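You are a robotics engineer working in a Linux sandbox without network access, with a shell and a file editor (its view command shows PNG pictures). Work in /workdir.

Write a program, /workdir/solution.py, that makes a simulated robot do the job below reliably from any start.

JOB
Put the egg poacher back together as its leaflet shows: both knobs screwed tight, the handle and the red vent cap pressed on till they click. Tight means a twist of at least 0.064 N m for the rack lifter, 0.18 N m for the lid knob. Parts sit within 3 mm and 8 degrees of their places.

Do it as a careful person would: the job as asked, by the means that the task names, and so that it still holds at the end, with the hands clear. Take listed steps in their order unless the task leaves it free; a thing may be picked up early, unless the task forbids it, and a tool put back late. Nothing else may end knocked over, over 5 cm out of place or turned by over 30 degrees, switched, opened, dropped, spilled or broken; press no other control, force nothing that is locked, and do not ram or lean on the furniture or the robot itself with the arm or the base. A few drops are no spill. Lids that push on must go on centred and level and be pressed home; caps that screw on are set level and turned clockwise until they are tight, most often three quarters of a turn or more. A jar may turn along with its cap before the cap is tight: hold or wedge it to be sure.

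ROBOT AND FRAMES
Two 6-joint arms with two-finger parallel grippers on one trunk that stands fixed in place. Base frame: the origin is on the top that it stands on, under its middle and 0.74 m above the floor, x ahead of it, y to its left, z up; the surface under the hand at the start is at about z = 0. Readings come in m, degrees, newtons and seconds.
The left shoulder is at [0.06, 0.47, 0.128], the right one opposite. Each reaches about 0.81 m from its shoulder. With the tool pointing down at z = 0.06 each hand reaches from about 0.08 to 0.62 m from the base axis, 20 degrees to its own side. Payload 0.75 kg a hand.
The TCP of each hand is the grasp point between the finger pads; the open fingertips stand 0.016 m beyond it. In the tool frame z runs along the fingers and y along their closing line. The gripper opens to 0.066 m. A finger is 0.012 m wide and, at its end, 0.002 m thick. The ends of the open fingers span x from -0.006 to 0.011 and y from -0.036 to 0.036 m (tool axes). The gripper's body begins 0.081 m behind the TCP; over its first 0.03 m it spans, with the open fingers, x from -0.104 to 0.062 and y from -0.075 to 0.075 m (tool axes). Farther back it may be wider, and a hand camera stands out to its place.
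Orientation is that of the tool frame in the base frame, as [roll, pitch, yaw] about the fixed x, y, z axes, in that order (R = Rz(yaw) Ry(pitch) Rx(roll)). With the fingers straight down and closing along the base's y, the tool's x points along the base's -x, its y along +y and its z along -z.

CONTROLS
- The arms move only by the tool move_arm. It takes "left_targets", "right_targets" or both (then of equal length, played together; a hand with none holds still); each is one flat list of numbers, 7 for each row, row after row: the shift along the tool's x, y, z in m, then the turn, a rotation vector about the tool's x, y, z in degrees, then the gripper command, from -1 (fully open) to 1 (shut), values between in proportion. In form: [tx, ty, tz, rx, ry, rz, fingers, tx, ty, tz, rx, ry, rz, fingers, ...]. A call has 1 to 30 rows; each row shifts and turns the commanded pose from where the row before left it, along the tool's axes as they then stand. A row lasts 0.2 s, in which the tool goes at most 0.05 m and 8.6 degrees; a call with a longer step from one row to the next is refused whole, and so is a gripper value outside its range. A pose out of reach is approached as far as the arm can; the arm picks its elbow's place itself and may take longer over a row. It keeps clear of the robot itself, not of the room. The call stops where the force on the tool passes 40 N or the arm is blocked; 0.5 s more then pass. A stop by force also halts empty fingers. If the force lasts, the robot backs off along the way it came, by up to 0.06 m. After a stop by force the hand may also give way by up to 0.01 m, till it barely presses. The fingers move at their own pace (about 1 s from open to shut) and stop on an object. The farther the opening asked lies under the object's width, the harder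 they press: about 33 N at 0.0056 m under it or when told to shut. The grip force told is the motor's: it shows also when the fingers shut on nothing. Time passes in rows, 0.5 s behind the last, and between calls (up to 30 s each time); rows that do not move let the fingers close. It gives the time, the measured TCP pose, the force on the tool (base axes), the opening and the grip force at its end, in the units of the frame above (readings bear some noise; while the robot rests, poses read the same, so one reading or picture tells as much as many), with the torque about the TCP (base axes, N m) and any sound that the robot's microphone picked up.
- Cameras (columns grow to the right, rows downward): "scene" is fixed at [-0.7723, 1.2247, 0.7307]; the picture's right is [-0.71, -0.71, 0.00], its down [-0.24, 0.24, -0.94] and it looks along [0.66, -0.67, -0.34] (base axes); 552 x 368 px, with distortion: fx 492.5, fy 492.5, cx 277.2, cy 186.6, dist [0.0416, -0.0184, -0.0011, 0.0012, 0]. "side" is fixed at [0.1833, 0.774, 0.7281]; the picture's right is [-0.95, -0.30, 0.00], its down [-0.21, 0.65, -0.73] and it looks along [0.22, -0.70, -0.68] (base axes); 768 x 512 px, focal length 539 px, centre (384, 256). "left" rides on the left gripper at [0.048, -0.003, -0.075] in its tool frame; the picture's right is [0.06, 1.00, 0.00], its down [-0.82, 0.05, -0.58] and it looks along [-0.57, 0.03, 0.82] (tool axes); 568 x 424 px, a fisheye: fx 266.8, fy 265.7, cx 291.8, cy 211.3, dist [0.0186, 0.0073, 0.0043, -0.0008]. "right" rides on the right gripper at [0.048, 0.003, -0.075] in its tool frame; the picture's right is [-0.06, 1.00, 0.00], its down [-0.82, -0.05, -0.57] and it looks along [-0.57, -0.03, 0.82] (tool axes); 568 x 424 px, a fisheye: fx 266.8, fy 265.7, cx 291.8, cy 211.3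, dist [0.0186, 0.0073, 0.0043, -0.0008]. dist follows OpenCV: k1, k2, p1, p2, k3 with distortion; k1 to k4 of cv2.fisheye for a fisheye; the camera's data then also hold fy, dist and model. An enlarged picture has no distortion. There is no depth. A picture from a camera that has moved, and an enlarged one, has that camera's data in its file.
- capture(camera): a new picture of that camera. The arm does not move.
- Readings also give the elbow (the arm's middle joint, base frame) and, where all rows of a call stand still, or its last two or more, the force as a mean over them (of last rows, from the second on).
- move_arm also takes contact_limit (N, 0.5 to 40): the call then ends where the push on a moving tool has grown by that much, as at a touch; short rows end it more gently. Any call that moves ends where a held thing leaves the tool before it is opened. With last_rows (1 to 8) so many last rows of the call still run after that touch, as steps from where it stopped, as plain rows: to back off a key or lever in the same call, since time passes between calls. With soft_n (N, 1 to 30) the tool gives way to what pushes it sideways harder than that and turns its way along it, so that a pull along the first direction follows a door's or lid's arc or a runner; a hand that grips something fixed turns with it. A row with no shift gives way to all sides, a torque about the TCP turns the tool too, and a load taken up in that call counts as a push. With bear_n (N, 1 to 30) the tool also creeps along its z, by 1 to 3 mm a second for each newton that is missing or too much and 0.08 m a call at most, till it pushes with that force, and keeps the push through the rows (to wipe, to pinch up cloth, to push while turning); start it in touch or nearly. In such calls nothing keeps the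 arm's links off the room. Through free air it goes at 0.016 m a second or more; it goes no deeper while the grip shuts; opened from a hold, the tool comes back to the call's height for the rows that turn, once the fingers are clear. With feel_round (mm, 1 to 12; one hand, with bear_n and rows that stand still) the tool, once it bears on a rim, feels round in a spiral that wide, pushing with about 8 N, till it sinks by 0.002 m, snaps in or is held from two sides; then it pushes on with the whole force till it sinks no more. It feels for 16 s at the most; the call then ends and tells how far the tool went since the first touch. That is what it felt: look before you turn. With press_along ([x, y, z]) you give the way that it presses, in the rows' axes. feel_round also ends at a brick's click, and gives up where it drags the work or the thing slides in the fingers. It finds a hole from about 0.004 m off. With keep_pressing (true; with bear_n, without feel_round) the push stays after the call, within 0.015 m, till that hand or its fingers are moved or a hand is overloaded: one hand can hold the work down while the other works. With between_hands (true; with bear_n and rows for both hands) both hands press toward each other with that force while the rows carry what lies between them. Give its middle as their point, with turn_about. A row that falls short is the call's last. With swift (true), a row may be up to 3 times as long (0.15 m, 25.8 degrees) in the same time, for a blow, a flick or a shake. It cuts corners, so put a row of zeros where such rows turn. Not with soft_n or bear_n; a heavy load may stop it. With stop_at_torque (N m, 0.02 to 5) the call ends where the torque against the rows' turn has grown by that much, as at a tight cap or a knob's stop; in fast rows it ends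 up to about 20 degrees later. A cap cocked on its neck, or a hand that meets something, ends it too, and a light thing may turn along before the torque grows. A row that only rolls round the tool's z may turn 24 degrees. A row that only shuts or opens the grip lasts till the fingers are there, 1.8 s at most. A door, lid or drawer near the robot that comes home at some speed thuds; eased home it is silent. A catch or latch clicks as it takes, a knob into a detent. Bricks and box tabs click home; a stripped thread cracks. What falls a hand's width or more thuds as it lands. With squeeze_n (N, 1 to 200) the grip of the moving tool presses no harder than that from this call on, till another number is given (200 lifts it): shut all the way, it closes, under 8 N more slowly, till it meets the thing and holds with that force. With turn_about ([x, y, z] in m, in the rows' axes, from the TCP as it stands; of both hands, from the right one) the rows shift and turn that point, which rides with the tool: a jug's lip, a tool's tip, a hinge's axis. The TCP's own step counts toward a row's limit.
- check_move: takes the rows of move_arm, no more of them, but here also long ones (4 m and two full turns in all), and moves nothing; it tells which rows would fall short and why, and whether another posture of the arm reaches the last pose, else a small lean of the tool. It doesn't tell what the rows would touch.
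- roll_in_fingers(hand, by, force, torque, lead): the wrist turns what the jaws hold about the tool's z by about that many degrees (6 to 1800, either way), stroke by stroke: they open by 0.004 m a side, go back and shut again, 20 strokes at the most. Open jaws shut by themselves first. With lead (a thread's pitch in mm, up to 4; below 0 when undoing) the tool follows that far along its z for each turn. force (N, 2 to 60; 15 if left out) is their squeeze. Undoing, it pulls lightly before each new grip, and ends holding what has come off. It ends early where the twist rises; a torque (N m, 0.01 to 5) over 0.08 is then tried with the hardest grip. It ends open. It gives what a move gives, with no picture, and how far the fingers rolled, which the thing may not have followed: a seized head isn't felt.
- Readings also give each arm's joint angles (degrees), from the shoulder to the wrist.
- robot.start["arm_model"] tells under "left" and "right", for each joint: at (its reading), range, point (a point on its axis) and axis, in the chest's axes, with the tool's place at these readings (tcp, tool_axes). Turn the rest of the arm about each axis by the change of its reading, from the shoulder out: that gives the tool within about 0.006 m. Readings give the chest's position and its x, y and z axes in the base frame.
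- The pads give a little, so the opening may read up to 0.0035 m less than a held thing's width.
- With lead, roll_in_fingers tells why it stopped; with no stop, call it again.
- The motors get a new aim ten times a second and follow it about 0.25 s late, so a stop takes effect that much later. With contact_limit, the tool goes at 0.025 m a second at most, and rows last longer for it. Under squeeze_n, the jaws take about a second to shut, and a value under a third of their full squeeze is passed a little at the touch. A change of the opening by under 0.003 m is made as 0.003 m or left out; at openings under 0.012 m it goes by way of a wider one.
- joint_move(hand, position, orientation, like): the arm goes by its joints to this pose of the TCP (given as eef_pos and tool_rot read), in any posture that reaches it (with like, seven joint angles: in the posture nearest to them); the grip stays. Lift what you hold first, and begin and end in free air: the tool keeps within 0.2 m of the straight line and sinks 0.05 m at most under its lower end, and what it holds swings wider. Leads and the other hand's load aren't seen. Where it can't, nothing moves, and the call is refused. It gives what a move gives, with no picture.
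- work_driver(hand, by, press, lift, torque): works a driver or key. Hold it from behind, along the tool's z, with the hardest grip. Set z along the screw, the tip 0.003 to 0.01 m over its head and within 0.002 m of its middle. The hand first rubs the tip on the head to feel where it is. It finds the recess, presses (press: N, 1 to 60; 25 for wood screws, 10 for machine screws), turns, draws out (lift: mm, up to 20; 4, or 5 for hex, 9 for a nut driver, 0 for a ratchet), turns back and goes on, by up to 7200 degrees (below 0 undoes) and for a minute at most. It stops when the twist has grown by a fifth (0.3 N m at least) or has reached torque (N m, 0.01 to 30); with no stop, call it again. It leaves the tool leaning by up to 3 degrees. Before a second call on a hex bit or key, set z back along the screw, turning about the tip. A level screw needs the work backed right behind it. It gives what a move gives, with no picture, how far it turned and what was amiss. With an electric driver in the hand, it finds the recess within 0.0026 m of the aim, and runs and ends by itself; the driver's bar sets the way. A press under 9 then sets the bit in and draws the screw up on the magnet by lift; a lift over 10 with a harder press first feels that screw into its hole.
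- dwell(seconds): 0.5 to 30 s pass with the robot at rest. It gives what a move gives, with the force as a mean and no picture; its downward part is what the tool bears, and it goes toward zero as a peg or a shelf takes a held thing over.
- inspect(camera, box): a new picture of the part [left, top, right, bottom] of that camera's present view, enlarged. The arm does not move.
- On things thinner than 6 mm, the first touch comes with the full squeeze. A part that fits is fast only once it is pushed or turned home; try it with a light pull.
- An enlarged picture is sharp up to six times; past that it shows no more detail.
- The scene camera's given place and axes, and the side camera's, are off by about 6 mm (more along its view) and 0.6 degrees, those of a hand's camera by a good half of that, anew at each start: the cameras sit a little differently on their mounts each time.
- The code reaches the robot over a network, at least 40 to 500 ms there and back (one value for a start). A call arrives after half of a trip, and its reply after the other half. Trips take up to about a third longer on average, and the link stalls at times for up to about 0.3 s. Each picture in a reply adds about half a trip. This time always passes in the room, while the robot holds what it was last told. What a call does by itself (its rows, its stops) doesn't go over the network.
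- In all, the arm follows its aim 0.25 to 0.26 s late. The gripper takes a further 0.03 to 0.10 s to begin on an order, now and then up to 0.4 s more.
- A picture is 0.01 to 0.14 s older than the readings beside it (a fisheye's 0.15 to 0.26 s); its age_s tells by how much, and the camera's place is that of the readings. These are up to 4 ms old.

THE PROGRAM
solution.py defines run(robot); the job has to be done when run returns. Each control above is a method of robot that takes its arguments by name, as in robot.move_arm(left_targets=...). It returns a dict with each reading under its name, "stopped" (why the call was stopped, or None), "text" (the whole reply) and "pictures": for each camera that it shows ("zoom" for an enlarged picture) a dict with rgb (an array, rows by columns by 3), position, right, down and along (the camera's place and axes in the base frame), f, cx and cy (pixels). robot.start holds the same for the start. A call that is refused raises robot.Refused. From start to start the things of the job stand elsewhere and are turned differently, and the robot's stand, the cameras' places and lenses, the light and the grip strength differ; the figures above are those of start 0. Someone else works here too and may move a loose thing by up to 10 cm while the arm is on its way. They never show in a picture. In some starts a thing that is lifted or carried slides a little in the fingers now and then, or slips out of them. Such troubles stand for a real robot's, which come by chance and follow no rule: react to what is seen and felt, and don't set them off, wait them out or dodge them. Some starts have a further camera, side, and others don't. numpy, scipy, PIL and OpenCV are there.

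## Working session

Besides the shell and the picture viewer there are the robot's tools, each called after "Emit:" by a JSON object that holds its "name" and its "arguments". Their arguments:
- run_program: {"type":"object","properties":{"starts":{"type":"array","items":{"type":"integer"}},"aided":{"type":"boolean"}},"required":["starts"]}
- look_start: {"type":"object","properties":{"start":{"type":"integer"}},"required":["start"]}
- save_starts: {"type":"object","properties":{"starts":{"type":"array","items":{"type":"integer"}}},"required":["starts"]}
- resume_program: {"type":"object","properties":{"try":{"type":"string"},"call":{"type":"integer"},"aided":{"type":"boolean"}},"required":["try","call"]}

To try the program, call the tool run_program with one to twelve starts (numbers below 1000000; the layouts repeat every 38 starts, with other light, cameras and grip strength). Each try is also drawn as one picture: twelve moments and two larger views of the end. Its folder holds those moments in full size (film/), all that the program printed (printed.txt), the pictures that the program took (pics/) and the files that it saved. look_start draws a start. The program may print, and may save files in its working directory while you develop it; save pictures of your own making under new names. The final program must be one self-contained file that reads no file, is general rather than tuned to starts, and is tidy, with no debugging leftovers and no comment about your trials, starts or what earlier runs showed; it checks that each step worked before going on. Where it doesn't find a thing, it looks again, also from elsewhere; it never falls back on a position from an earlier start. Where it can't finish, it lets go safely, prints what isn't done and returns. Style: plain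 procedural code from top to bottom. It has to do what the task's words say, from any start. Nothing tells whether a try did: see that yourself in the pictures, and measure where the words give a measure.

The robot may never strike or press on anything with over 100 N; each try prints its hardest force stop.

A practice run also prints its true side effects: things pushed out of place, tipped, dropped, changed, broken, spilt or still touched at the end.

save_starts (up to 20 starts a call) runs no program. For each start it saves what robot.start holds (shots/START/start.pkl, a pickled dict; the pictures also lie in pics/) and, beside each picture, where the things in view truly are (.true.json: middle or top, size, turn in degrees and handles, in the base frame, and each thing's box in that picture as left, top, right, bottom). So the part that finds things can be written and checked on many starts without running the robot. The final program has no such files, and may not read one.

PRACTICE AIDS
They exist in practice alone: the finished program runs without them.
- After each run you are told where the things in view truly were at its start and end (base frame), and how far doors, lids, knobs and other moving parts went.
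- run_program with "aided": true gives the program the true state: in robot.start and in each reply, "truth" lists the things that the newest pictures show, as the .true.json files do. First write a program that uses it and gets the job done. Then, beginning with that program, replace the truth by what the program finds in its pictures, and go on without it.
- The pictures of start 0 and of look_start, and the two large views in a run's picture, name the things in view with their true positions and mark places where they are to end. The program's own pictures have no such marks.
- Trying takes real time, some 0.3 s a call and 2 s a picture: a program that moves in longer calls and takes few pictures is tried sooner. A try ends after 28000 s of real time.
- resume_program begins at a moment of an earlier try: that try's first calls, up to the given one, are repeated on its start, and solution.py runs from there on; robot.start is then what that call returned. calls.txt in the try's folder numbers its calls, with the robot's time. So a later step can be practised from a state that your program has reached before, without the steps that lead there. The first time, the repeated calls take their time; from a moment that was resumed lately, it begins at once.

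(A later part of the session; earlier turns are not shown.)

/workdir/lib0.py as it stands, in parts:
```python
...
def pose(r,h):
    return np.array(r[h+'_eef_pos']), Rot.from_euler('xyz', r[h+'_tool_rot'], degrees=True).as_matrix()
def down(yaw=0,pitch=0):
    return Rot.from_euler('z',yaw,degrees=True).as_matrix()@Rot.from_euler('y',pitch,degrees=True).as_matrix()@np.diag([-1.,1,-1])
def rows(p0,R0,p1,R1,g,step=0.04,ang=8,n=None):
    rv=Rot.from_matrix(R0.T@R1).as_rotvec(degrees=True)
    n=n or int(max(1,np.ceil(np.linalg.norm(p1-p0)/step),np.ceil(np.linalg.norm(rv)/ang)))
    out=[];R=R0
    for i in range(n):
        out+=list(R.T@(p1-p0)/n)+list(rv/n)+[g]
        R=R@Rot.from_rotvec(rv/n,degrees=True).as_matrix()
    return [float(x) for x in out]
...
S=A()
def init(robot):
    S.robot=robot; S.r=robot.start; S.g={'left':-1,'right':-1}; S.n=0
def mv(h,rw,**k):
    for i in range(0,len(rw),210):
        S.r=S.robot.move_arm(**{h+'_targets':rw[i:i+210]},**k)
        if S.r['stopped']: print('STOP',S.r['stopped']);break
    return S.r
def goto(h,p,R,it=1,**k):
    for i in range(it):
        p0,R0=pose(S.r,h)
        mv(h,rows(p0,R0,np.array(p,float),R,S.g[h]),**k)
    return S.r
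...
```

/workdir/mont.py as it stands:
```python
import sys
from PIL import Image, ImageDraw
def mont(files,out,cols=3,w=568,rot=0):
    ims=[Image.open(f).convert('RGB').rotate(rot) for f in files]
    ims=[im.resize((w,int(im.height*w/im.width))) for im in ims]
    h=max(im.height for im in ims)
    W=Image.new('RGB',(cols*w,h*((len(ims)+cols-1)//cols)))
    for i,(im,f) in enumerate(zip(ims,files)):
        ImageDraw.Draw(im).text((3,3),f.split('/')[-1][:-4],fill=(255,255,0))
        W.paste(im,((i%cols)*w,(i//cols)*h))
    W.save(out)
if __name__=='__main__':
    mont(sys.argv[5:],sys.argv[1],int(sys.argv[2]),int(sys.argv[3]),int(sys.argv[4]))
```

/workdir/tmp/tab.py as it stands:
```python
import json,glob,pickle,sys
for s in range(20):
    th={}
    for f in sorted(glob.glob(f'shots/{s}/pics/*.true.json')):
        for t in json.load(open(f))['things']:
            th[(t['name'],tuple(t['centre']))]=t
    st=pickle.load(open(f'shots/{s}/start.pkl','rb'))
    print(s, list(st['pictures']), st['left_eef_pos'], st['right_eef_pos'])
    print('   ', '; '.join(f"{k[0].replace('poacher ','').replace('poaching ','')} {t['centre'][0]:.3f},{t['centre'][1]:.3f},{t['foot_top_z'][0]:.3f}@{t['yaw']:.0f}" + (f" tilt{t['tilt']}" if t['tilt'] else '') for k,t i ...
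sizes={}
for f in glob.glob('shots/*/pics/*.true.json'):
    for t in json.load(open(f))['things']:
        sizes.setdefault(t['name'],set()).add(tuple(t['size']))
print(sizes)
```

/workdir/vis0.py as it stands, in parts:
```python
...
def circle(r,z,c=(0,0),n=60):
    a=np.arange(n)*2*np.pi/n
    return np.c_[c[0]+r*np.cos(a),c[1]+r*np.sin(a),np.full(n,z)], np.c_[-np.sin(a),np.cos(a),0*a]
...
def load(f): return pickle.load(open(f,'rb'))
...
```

View /workdir/tmp/a.png

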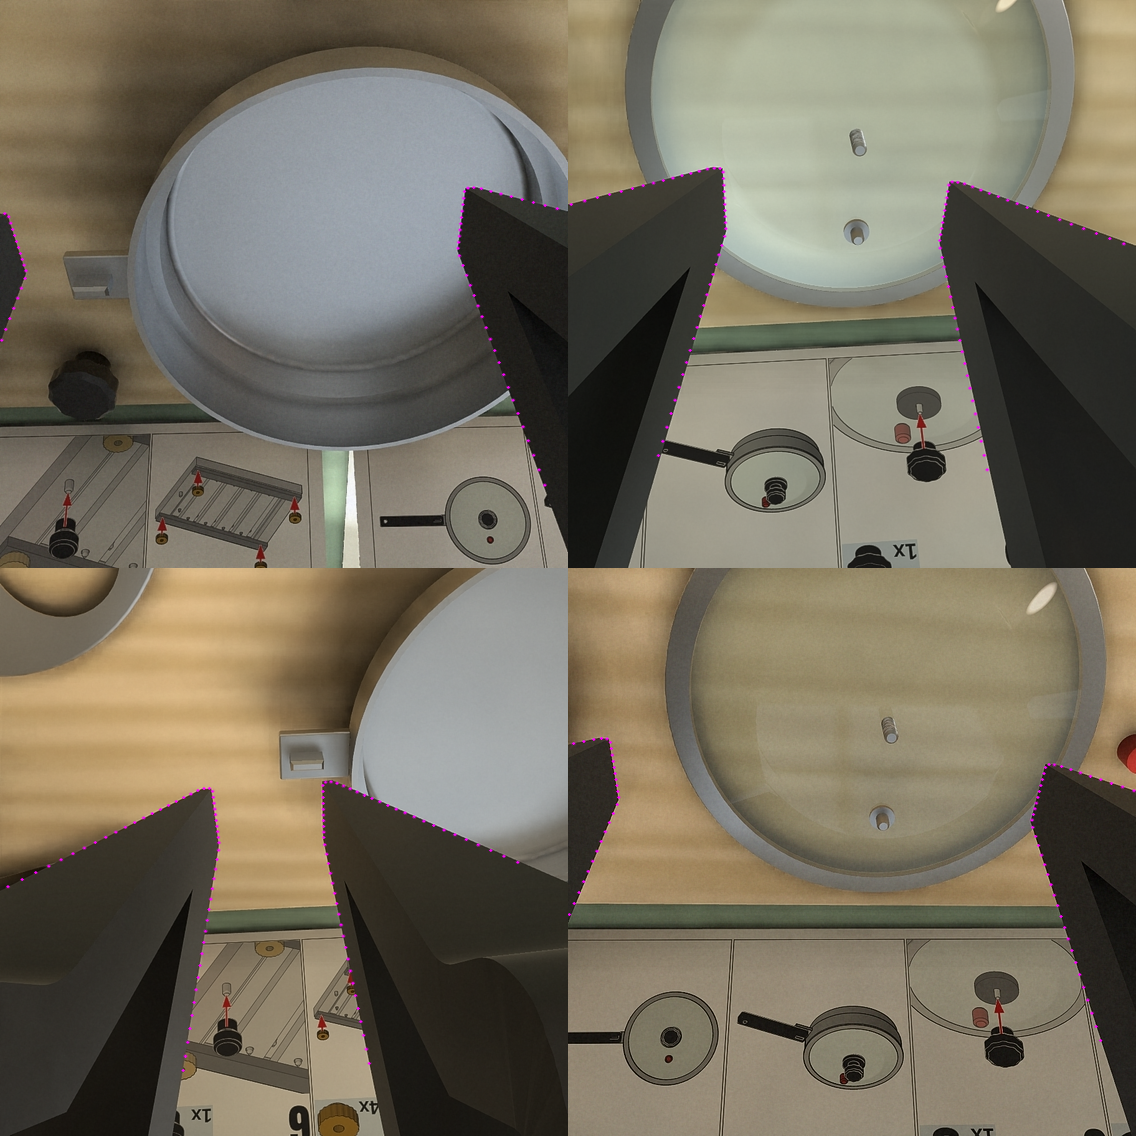

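```bash
cd /workdir
cat >> lib0.py <<'EOF'
def Rz(a): c,s=np.cos(a),np.sin(a); return np.array([[c,-s,0],[s,c,0],[0,0,1]])
def Ry(a): c,s=np.cos(a),np.sin(a); return np.array([[c,0,s],[0,1,0],[-s,0,c]])
SH={'left':np.array([.06,.47,.128]),'right':np.array([.06,-.47,.128])}
def FK(h,q):
    A=Rz(q[0])@Ry(q[1]); B=A@Ry(q[2]); R=B@Rz(q[3])@Ry(q[4])@Rz(q[5])
    return SH[h]+.30585*A[:,2]+.3*B[:,2]+.1998*R[:,2],R
def IK(h,p,R):
    w=p-.1998*R[:,2]-SH[h]; d=min(np.linalg.norm(w),.6058)
    q0=np.arctan2(w[1],w[0]); q1=np.arctan2(np.hypot(w[0],w[1]),w[2])-np.arccos((.30585**2+d*d-.09)/(2*.30585*d))
    q2=np.arccos((d*d-.30585**2-.09)/(2*.30585*.3)); M=(Rz(q0)@Ry(q1+q2)).T@R
    return np.array([q0,q1,q2,np.arctan2(M[1,2],M[0,2]),np.arccos(M[2,2]),np.arctan2(M[2,1],-M[2,0])])
EOF
cat lib0.py > solution.py; cat >> solution.py <<'EOF'
def run(robot):
    init(robot); h='right'; log=[]
    C=list(pose(S.r,h))
    def cmd(q,n=None,tag=''):
        p,R=FK(h,q); mv(h,rows(C[0],C[1],p,R,-1,n=n)); C[:]=p,R
        log.append((tag,q.copy(),IK(h,*pose(S.r,h)),S.r[h+'_wrist_force'],S.r[h+'_joint angles']))
    for P in ([0.36,-0.02,0.12],[0.28,-0.2,0.08]):
        q=IK(h,np.array(P),down(50)); cmd(q); cmd(q); cmd(q)
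        for j in range(6):
            for d in [1]*8+[-1]*12+[1]*4:
                q[j]+=np.radians(0.2*d); cmd(q,tag=j)
    pickle.dump(log,open('log.pk','wb'))
EOF
```

```text
(no output)
```

Emit:
{"name": "run_program", "arguments": {"starts": [1]}}

```text
start 1: the program ran to its end; ended at 221 s after 294 calls; force stops 0; side effects: none; picture: runs/008_start1/film.png
truly, at the start (base frame, m): poacher pan middle [0.405, -0.001, 0.041], turned -90.0 degrees; poacher rack middle [0.319, -0.306, 0.022], turned 155.0 degrees; poaching cup middle [0.244, 0.38, 0.034], turned -38.0 degrees; poaching cup middle [0.207, 0.231, 0.034], turned 0.0 degrees; poaching cup middle [0.235, 0.111, 0.034], turned -65.0 degrees; poaching cup middle [0.235, 0.009, 0.034], turned -100.0 degrees; poacher lid middle [0.41, 0.25, 0.032], turned -90.0 degrees; finger guard middle [0.115, -0.064, 0.004], turned -30.0 degrees; rack lifter middle [0.253, -0.137, 0.024], turned 27.0 degrees; lid knob middle [0.49, -0.13, 0.027], turned -90.0 degrees; vent cap middle [0.374, 0.422, 0.02], turned -92.0 degrees; poacher handle middle [0.48, -0.26, 0.021], turned -90.0 degrees; poacher board middle [0.35, 0.015, 0.006], turned -90.0 degrees; egg poacher leaflet middle [0.644, 0.235, 0.133], turned -90.0 degrees; grease filter leaflet middle [0.644, -0.205, 0.133], turned -90.0 degrees
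truly, at the end (base frame, m): poacher pan middle [0.405, -0.001, 0.041], turned -90.0 degrees; poacher rack middle [0.319, -0.306, 0.022], turned 155.0 degrees; poaching cup middle [0.244, 0.38, 0.034], turned -38.0 degrees; poaching cup middle [0.207, 0.231, 0.034], turned 0.0 degrees; poaching cup middle [0.235, 0.111, 0.034], turned -65.0 degrees; poaching cup middle [0.235, 0.009, 0.034], turned -100.0 degrees; poacher lid middle [0.41, 0.25, 0.032], turned -90.0 degrees; finger guard middle [0.115, -0.064, 0.004], turned -30.0 degrees; rack lifter middle [0.253, -0.137, 0.024], turned 27.0 degrees; lid knob middle [0.49, -0.13, 0.027], turned -90.0 degrees; vent cap middle [0.374, 0.422, 0.02], turned -92.0 degrees; poacher handle middle [0.48, -0.26, 0.021], turned -90.0 degrees; poacher board middle [0.35, 0.015, 0.006], turned -90.0 degrees; egg poacher leaflet middle [0.644, 0.235, 0.133], turned -90.0 degrees; grease filter leaflet middle [0.644, -0.205, 0.133], turned -90.0 degrees
```

```bash
cd /workdir; d=$(ls -d runs/* | tail -1); python3 -c "import matplotlib; print(matplotlib.__version__)"; cat > plot.py <<'EOF'
import numpy as np, cv2
def plot(panels,out,w=1500,h=170):
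    ims=[]
    for name,series in panels:
        im=np.full((h,w,3),255,np.uint8); a=np.concatenate([np.asarray(s,float) for s in series]); lo,hi=np.nanmin(a),np.nanmax(a); hi+=1e-9
        for s,c in zip(series,[(0,0,255),(0,150,0),(255,0,0),(0,0,0),(200,0,200),(0,160,200)]):
            pts=np.c_[np.linspace(5,w-5,len(s)),h-8-(np.array(s)-lo)/(hi-lo)*(h-16)].astype(np.int32); cv2.polylines(im,[pts],False,c,1,cv2.LINE_AA)
            for p in pts: cv2.circle(im,tuple(map(int,p)),1,c,-1)
        cv2.putText(im,f'{name} {lo:.2f}..{hi:.2f}',(5,14),0,.5,(0,0,0)); im[-1]=0; ims.append(im)
    cv2.imwrite(out,np.vstack(ims))
EOF
python3 -c "
import pickle,numpy as np
from plot import plot
L=pickle.load(open('$d/log.pk','rb'))
c=np.degrees([l[1] for l in L]); m=np.degrees([l[2] for l in L]); n=len(L)//2
c0=np.r_[np.tile(c[0],(n,1)),np.tile(c[n],(n,1))]
plot([(f'j{j}',[(c-c0)[:,j],(m-c0)[:,j]]) for j in range(6)],'tmp/a.png')
print(m[0],L[0][4])
"
```

```text
[56.30893585 51.41456126 36.45936744  0.21750884 91.39618724  6.613788  ] [56.3, 40.2, 0.0, 47.7, 0.3, 91.4, 6.6]Traceback (most recent call last):
  File "<string>", line 1, in <module>
    import matplotlib; print(matplotlib.__version__)
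    ^^^^^^^^^^^^^^^^^
ModuleNotFoundError: No module named 'matplotlib'
```

View /workdir/tmp/a.png

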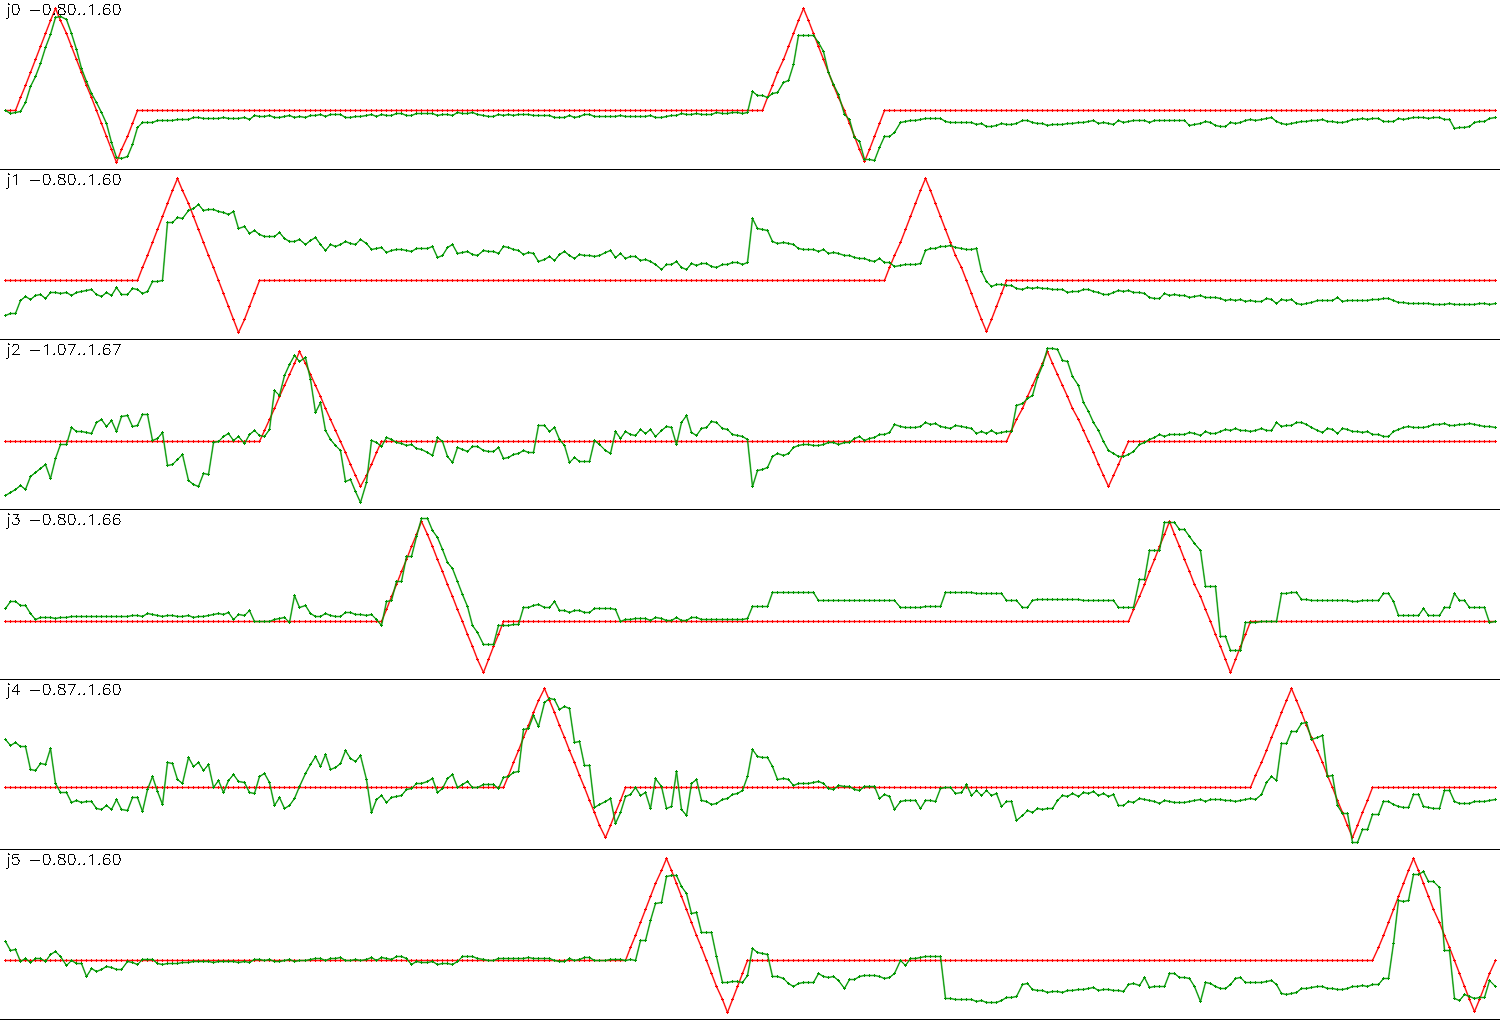

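```bash
cd /workdir; cat lib0.py > solution.py; cat >> solution.py <<'EOF'
def run(robot):
    init(robot); h='right'; f=open('log.txt','w')
    rng=np.random.default_rng(0)
    u=np.array([.57,.82,0]); v=np.array([-.82,.57,0]); B=np.array([u,v,[0,0,1]])
    def err(p,R):
        p0,R0=pose(S.r,h); return B@(p0-p)*1e3, B@Rot.from_matrix(R0@R.T).as_rotvec(degrees=True)
    def fmt(p,R):
        e,a=err(p,R); return f'({e[0]:.1f} {e[1]:.1f} {e[2]:.1f}|{a[1]:.1f})'
    R=down(50); P=np.array([0.35,-0.04,0.125])
    for mode in ('plain','slow','contact','bear','plain','slow','contact','bear'):
        goto(h,P+[-.02,-.02,.03],R); s=mode+' settle '
        for i in range(6):
            goto(h,P,R); s+=fmt(P,R)
        s+='\n   down '
        for i in range(6):
            if mode=='plain': mv(h,[0,0,.004,0,0,0,-1])
            if mode=='slow': mv(h,[0,0,.001,0,0,0,-1]*4)
            if mode=='contact': mv(h,[0,0,.004,0,0,0,-1],contact_limit=5)
            if mode=='bear':
                if i>1: break
                mv(h,[0,0,0,0,0,0,-1],bear_n=3) if 0 else mv(h,[0,0,.012,0,0,0,-1],contact_limit=5)
            s+=fmt(P,R)+str(S.r[h+'_wrist_force'][2])
        print(s,file=f)
    for k in range(8):
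        T=P+rng.normal(size=3)*[.003,.003,0]; s='lat '
        for i in range(6):
            p0,R0=pose(S.r,h); d=(T-p0)*[1,1,0]
            mv(h,list(R0.T@d)+[0,0,0,-1]); s+=fmt(T,R)
        print(s,file=f)
    s='still '
    for i in range(6):
        mv(h,[0,0,0,0,0,0,-1]*3); s+=fmt(T,R)
    s+='\ndwell'
    for i in range(4):
        S.r=robot.dwell(seconds=2); s+=fmt(T,R)
    print(s,file=f)
EOF
```

```text
(no output)
```

Emit:
{"name": "run_program", "arguments": {"starts": [1]}}

```text
start 1: the program ran to its end; ended at 136 s after 154 calls; force stops 0; side effects: none; picture: runs/009_start1/film.png
truly, at the start (base frame, m): poacher pan middle [0.405, -0.001, 0.041], turned -90.0 degrees; poacher rack middle [0.319, -0.306, 0.022], turned 155.0 degrees; poaching cup middle [0.244, 0.38, 0.034], turned -38.0 degrees; poaching cup middle [0.207, 0.231, 0.034], turned 0.0 degrees; poaching cup middle [0.235, 0.111, 0.034], turned -65.0 degrees; poaching cup middle [0.235, 0.009, 0.034], turned -100.0 degrees; poacher lid middle [0.41, 0.25, 0.032], turned -90.0 degrees; finger guard middle [0.115, -0.064, 0.004], turned -30.0 degrees; rack lifter middle [0.253, -0.137, 0.024], turned 27.0 degrees; lid knob middle [0.49, -0.13, 0.027], turned -90.0 degrees; vent cap middle [0.374, 0.422, 0.02], turned -92.0 degrees; poacher handle middle [0.48, -0.26, 0.021], turned -90.0 degrees; poacher board middle [0.35, 0.015, 0.006], turned -90.0 degrees; egg poacher leaflet middle [0.644, 0.235, 0.133], turned -90.0 degrees; grease filter leaflet middle [0.644, -0.205, 0.133], turned -90.0 degrees
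truly, at the end (base frame, m): poacher pan middle [0.405, -0.001, 0.041], turned -90.0 degrees; poacher rack middle [0.319, -0.306, 0.022], turned 155.0 degrees; poaching cup middle [0.244, 0.38, 0.034], turned -38.0 degrees; poaching cup middle [0.207, 0.231, 0.034], turned 0.0 degrees; poaching cup middle [0.235, 0.111, 0.034], turned -65.0 degrees; poaching cup middle [0.235, 0.009, 0.034], turned -100.0 degrees; poacher lid middle [0.41, 0.25, 0.032], turned -90.0 degrees; finger guard middle [0.115, -0.064, 0.004], turned -30.0 degrees; rack lifter middle [0.253, -0.137, 0.024], turned 27.0 degrees; lid knob middle [0.49, -0.13, 0.027], turned -90.0 degrees; vent cap middle [0.374, 0.422, 0.02], turned -92.0 degrees; poacher handle middle [0.48, -0.26, 0.021], turned -90.0 degrees; poacher board middle [0.35, 0.015, 0.006], turned -90.0 degrees; egg poacher leaflet middle [0.644, 0.235, 0.133], turned -90.0 degrees; grease filter leaflet middle [0.644, -0.205, 0.133], turned -90.0 degrees
STOP stopped in row 1 (right hand): the force on the tool changed by as much as was asked; the commanded pose now lies on the row's line, as far along as the tool got
STOP stopped in row 1 (right hand): the force on the tool changed by as much as was asked; the commanded pose now lies on the row's line, as far along as the tool got
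STOP stopped in row 1 (right hand): the force on the tool changed by as much as was asked; the commanded pose now lies on the row's line, as far along as the tool got
STOP stopped in row 1 (right hand): the force on the tool changed by as much as was asked; the commanded pose now lies on the row's line, as far along as the tool got
STOP stopped in row 1 (right hand): the force on the tool changed by as much as was asked; the commanded pose now lies on the row's line, as far along as the tool got
```

```bash
cd /workdir; d=$(ls -d runs/* | tail -1); cat $d/log.txt
```

```text
plain settle (-5.8 -1.0 15.5|-1.4)(1.8 -1.0 -0.3|-0.5)(1.7 -1.0 0.1|-0.2)(-0.1 0.3 0.0|0.2)(1.3 0.6 0.0|-0.1)(0.1 0.6 -2.6|0.1)
   down (0.7 0.7 -4.8|0.0)4.9(0.2 0.6 -8.8|0.0)3.7(0.9 0.8 -10.9|-0.2)4.2(0.2 0.9 -15.1|-0.2)4.3(0.3 0.8 -18.3|-0.3)4.3(1.0 1.0 -19.9|-0.4)4.7
slow settle (-7.0 3.5 16.5|-0.8)(1.4 -1.0 -0.2|0.2)(2.9 -1.2 -0.4|-0.3)(0.2 0.0 -7.9|0.4)(-1.5 -0.3 -6.1|0.9)(-0.7 -1.2 -4.4|0.7)
   down (1.1 -1.2 -4.4|0.1)3.4(1.2 -1.1 -7.2|-0.1)2.6(0.2 -1.0 -12.9|0.0)1.6(-0.0 -0.9 -16.1|0.0)3.1(0.6 -0.9 -17.3|-0.3)2.4(1.0 -0.7 -19.8|-0.4)2.5
contact settle (-6.3 2.3 15.5|-1.1)(1.9 0.1 0.0|-0.0)(2.3 -0.6 -0.5|-0.0)(1.1 -0.8 -2.7|0.4)(-1.2 -1.2 -7.6|0.9)(-0.7 -0.9 -5.8|0.7)
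   down (0.4 -0.4 -9.7|0.3)2.8(0.6 0.3 -17.4|0.0)-0.6(0.9 0.6 -20.5|-0.1)2.9(1.3 0.6 -21.7|-0.4)2.8(2.0 0.5 -23.8|-0.6)3.1(1.1 0.9 -28.3|-0.6)2.5
bear settle (-6.0 3.2 16.8|-1.1)(0.0 2.2 0.6|-0.0)(0.7 0.2 0.1|-0.0)(0.9 -0.1 0.1|-0.0)(1.3 -0.8 0.0|-0.1)(1.3 -0.8 -0.2|-0.1)
   down (-0.1 -0.9 -2.0|0.2)-5.6(-0.3 -0.9 -2.2|0.3)-5.1
plain settle (-7.1 2.1 16.2|-0.7)(1.8 0.6 0.3|-0.3)(2.2 -0.3 0.1|-0.3)(0.9 -0.3 -1.7|-0.0)(0.2 -0.6 -3.0|0.3)(-0.8 -0.7 -3.1|0.5)
   down (-0.3 -0.6 -3.1|0.3)2.3(0.0 -0.4 -5.2|0.2)4.5(0.1 -0.7 -10.0|0.1)3.8(0.5 -0.2 -12.1|-0.0)4.6(0.6 -0.4 -14.9|-0.2)4.2(0.9 -0.4 -17.4|-0.4)5.4
slow settle (-6.4 2.7 15.8|-1.0)(1.9 0.5 0.0|-0.1)(2.0 -0.4 -1.3|-0.0)(0.7 -1.0 -3.4|0.3)(-0.9 -1.6 -5.2|0.7)(-1.8 -0.8 -6.5|0.9)
   down (-0.6 0.4 -6.9|0.5)2.6(-0.5 0.6 -10.0|0.4)2.5(-0.3 0.9 -12.2|0.2)1.4(-0.1 1.0 -14.5|0.1)3.3(-0.5 1.0 -18.2|0.0)3.0(-0.7 1.0 -21.7|-0.1)2.9
contact settle (-8.8 4.4 15.0|-0.7)(1.9 -0.1 0.5|-0.1)(2.5 -0.9 -0.3|-0.1)(0.2 -1.2 -5.5|0.5)(-0.3 -0.6 -5.6|0.5)(-1.0 -0.5 -5.2|0.7)
   down (-0.6 -0.3 -8.0|0.6)3.5(-0.7 -0.2 -10.5|0.5)1.6(-0.0 -0.3 -12.6|0.2)1.8(-0.5 -0.3 -16.9|0.2)2.4(-0.0 -0.1 -19.5|0.0)2.7(0.2 0.1 -21.4|-0.1)2.5
bear settle (-7.7 1.8 15.7|-0.8)(1.9 0.2 -0.1|-0.0)(1.4 -0.6 -2.6|0.1)(0.8 -0.6 -3.5|0.2)(-1.3 -1.3 -6.7|0.8)(-1.1 -0.7 -5.9|0.7)
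   down (0.1 -0.2 -10.5|0.2)3.0(0.8 -0.4 -21.3|-0.4)3.0
lat (-0.5 0.1 -24.1|-0.1)(-0.7 0.1 -24.3|0.0)(-0.7 0.2 -24.2|0.0)(-0.2 0.3 -23.3|-0.2)(-0.1 0.4 -23.0|-0.2)(0.9 0.4 -21.0|-0.4)
lat (1.2 1.1 -21.9|-0.2)(-1.0 0.9 -26.1|0.2)(-0.9 0.0 -26.2|0.2)(-0.8 -0.1 -26.0|0.2)(-0.4 0.1 -25.4|0.1)(0.9 -0.2 -22.8|-0.2)
lat (-0.2 0.0 -13.5|-1.3)(1.1 -0.1 -12.5|-1.4)(1.2 -0.2 -12.6|-1.4)(0.7 -0.4 -13.5|-1.2)(-1.0 -0.3 -16.9|-0.8)(-1.0 -0.3 -17.0|-0.8)
lat (-0.0 -2.1 -30.0|0.6)(-0.6 -0.3 -30.0|0.6)(-0.6 -0.1 -29.9|0.6)(-0.5 0.3 -29.6|0.5)(-0.3 0.4 -29.2|0.5)(-0.1 0.5 -28.9|0.4)
lat (0.8 -0.3 -28.4|0.4)(0.8 -0.2 -28.2|0.3)(0.9 -0.1 -28.0|0.3)(0.1 -0.1 -29.1|0.5)(0.1 -0.0 -29.0|0.5)(0.0 -0.1 -28.9|0.5)
lat (-1.5 3.5 -28.1|0.4)(-0.3 0.2 -25.5|0.1)(0.3 -0.5 -24.2|0.0)(0.3 -0.6 -24.0|-0.1)(0.3 -0.6 -23.9|-0.1)(0.3 -0.6 -23.7|-0.1)
lat (-0.8 -0.4 -15.7|-1.0)(-0.3 -0.2 -14.2|-1.2)(0.3 -0.2 -12.5|-1.3)(0.5 -0.1 -12.5|-1.4)(0.5 0.1 -12.5|-1.4)(0.5 0.1 -12.6|-1.3)
lat (-0.1 3.1 -18.7|-0.5)(-0.3 0.1 -19.0|-0.5)(-0.4 -0.8 -19.0|-0.5)(-0.4 -0.9 -19.0|-0.5)(-0.4 -0.9 -19.0|-0.5)(-0.3 -0.8 -18.9|-0.5)
still (-0.1 -0.7 -18.6|-0.6)(0.1 -0.9 -18.6|-0.6)(0.3 -0.8 -18.4|-0.6)(0.4 -0.7 -18.2|-0.7)(0.5 -0.7 -18.1|-0.7)(0.5 -0.7 -17.9|-0.7)
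dwell(0.6 -0.5 -17.7|-0.7)(0.7 -0.5 -17.5|-0.8)(0.8 -0.4 -17.4|-0.8)(0.9 -0.4 -17.4|-0.8)
```

Emit:
{"name": "save_starts", "arguments": {"starts": [20,21,22,23,24,25,26,27]}}

```text
shots/20: start.pkl, pics/000_scene.true.json, pics/000_right.true.json, pics/000_left.true.json, pics/000_side.true.json
shots/21: start.pkl, pics/000_scene.true.json, pics/000_right.true.json, pics/000_left.true.json, pics/000_side.true.json
shots/22: start.pkl, pics/000_scene.true.json, pics/000_right.true.json, pics/000_left.true.json, pics/000_side.true.json
shots/23: start.pkl, pics/000_scene.true.json, pics/000_right.true.json, pics/000_left.true.json, pics/000_side.true.json
shots/24: start.pkl, pics/000_scene.true.json, pics/000_right.true.json, pics/000_left.true.json, pics/000_side.true.json
shots/25: start.pkl, pics/000_scene.true.json, pics/000_right.true.json, pics/000_left.true.json, pics/000_side.true.json
shots/26: start.pkl, pics/000_scene.true.json, pics/000_right.true.json, pics/000_left.true.json, pics/000_side.true.json
shots/27: start.pkl, pics/000_scene.true.json, pics/000_right.true.json, pics/000_left.true.json, pics/000_side.true.json
```

```bash
cd /workdir
sed -i 's/range(20)/range(20,28)/; /^sizes/,$d' tmp/tab.py; python3 tmp/tab.py | grep -v scene | sed 's/egg leaflet 0.644,0.235,0.000@-90; //; s/grease filter leaflet 0.644,-0.205,0.000@-90; //'
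python3 - <<'EOF'
from mont import mont
mont([f'shots/{s}/pics/000_left.png' for s in list(range(2,28))+list(range(38,42))],'tmp/a.png',6,270)
EOF
```

```text
    finger guard 0.104,0.046,0.000@-8; lid knob 0.420,-0.165,0.012@-67; board 0.350,0.015,0.000@-90; handle 0.406,-0.296,0.012@-96; lid 0.410,0.250,0.012@-90; pan 0.405,-0.001,0.012@-90; rack 0.275,-0.250,0.012@-90; cup 0.203,0.381,0.012@-23; cup 0.211,0.246,0.012@130; cup 0.235,0.009,0.012@-100; cup 0.235,0.111,0.012@-65; rack lifter 0.454,-0.270,0.012@-106; vent cap 0.401,0.386,0.012@-55
    finger guard 0.075,0.067,0.000@153; lid knob 0.490,-0.130,0.012@-90; board 0.350,0.015,0.000@-90; handle 0.480,-0.260,0.012@-90; lid 0.414,0.357,0.012@179; pan 0.405,-0.001,0.012@-90; rack 0.291,-0.322,0.012@-179; cup 0.209,0.364,0.012@24; cup 0.235,0.009,0.012@-100; cup 0.235,0.111,0.012@-65; cup 0.256,0.268,0.012@9; rack lifter 0.414,-0.302,0.012@76; vent cap 0.284,0.409,0.012@-176
    finger guard 0.111,-0.018,0.000@-106; lid knob 0.490,-0.130,0.012@-90; board 0.350,0.015,0.000@-90; handle 0.480,-0.261,0.012@-90; lid 0.410,0.250,0.012@-90; pan 0.405,-0.001,0.012@-90; rack 0.277,-0.311,0.012@83; cup 0.156,0.276,-0.008@-15 tilt22; cup 0.235,0.009,0.012@-100; cup 0.235,0.111,0.012@-65; cup 0.244,0.443,0.012@83; rack lifter 0.437,-0.301,0.012@101; vent cap 0.369,0.385,0.012@41
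    finger guard 0.131,-0.069,0.000@-154; lid knob 0.490,-0.130,0.012@-90; board 0.350,0.015,0.000@-90; handle 0.480,-0.261,0.012@-90; lid 0.410,0.250,0.012@-90; pan 0.405,-0.001,0.012@-90; rack 0.288,-0.314,0.012@-65; cup 0.161,0.225,-0.012@37 tilt28; cup 0.188,0.355,0.012@-40; cup 0.235,0.009,0.012@-100; cup 0.235,0.111,0.012@-65; rack lifter 0.281,-0.143,0.012@161; vent cap 0.319,0.410,0.012@159
    egg leaflet 0.644,0.185,0.000@-90; finger guard 0.108,-0.087,0.000@114; grease filter leaflet 0.644,-0.255,0.000@-90; lid knob 0.490,-0.180,0.012@-90; board 0.350,-0.035,0.000@-90; handle 0.480,-0.310,0.012@-90; lid 0.410,0.200,0.012@-90; pan 0.405,-0.051,0.012@-90; rack 0.304,-0.374,0.012@-133; cup 0.207,0.302,0.012@103; cup 0.235,-0.041,0.012@-100; cup 0.235,0.061,0.012@-65; cup 0.287,0.424,-0.009@-152 tilt21; rack lifter 0.265,-0.160,0.012@-90; vent cap 0.380,0.346,0.012@-25
    egg leaflet 0.644,0.185,0.000@-90; finger guard 0.095,0.115,0.000@101; grease filter leaflet 0.644,-0.255,0.000@-90; lid knob 0.413,-0.235,0.012@161; board 0.350,-0.035,0.000@-90; handle 0.457,-0.392,0.012@-143; lid 0.410,0.200,0.012@-90; pan 0.405,-0.051,0.012@-90; rack 0.275,-0.300,0.012@-90; cup 0.123,0.007,0.000@-84; cup 0.181,0.305,0.012@123; cup 0.235,0.061,0.012@-65; cup 0.235,0.163,0.012@-125; rack lifter 0.205,-0.180,0.012@1; vent cap 0.359,0.348,0.012@-75
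    finger guard 0.121,-0.069,0.000@64; lid knob 0.500,-0.247,0.012@111; board 0.350,0.015,0.000@-90; handle 0.348,-0.169,0.012@6; lid 0.410,0.250,0.012@-90; pan 0.405,-0.001,0.012@-90; rack 0.326,-0.324,0.012@-90; cup 0.123,0.074,0.000@-176; cup 0.235,0.009,0.012@-100; cup 0.235,0.213,0.012@-125; cup 0.249,0.375,0.012@121; rack lifter 0.163,-0.154,0.000@118; vent cap 0.279,0.467,0.000@55
    finger guard 0.205,-0.080,0.012@-90; lid knob 0.486,-0.207,0.012@-49; board 0.350,0.015,0.000@-90; handle 0.422,-0.230,0.012@-98; lid 0.410,0.250,0.012@-90; pan 0.405,-0.001,0.012@-90; rack 0.275,-0.250,0.012@-90; cup 0.121,0.102,0.000@36; cup 0.138,0.323,0.000@127; cup 0.235,0.009,0.012@-100; cup 0.235,0.213,0.012@-125; rack lifter 0.265,-0.110,0.012@-90; vent cap 0.439,0.383,0.012@109
```

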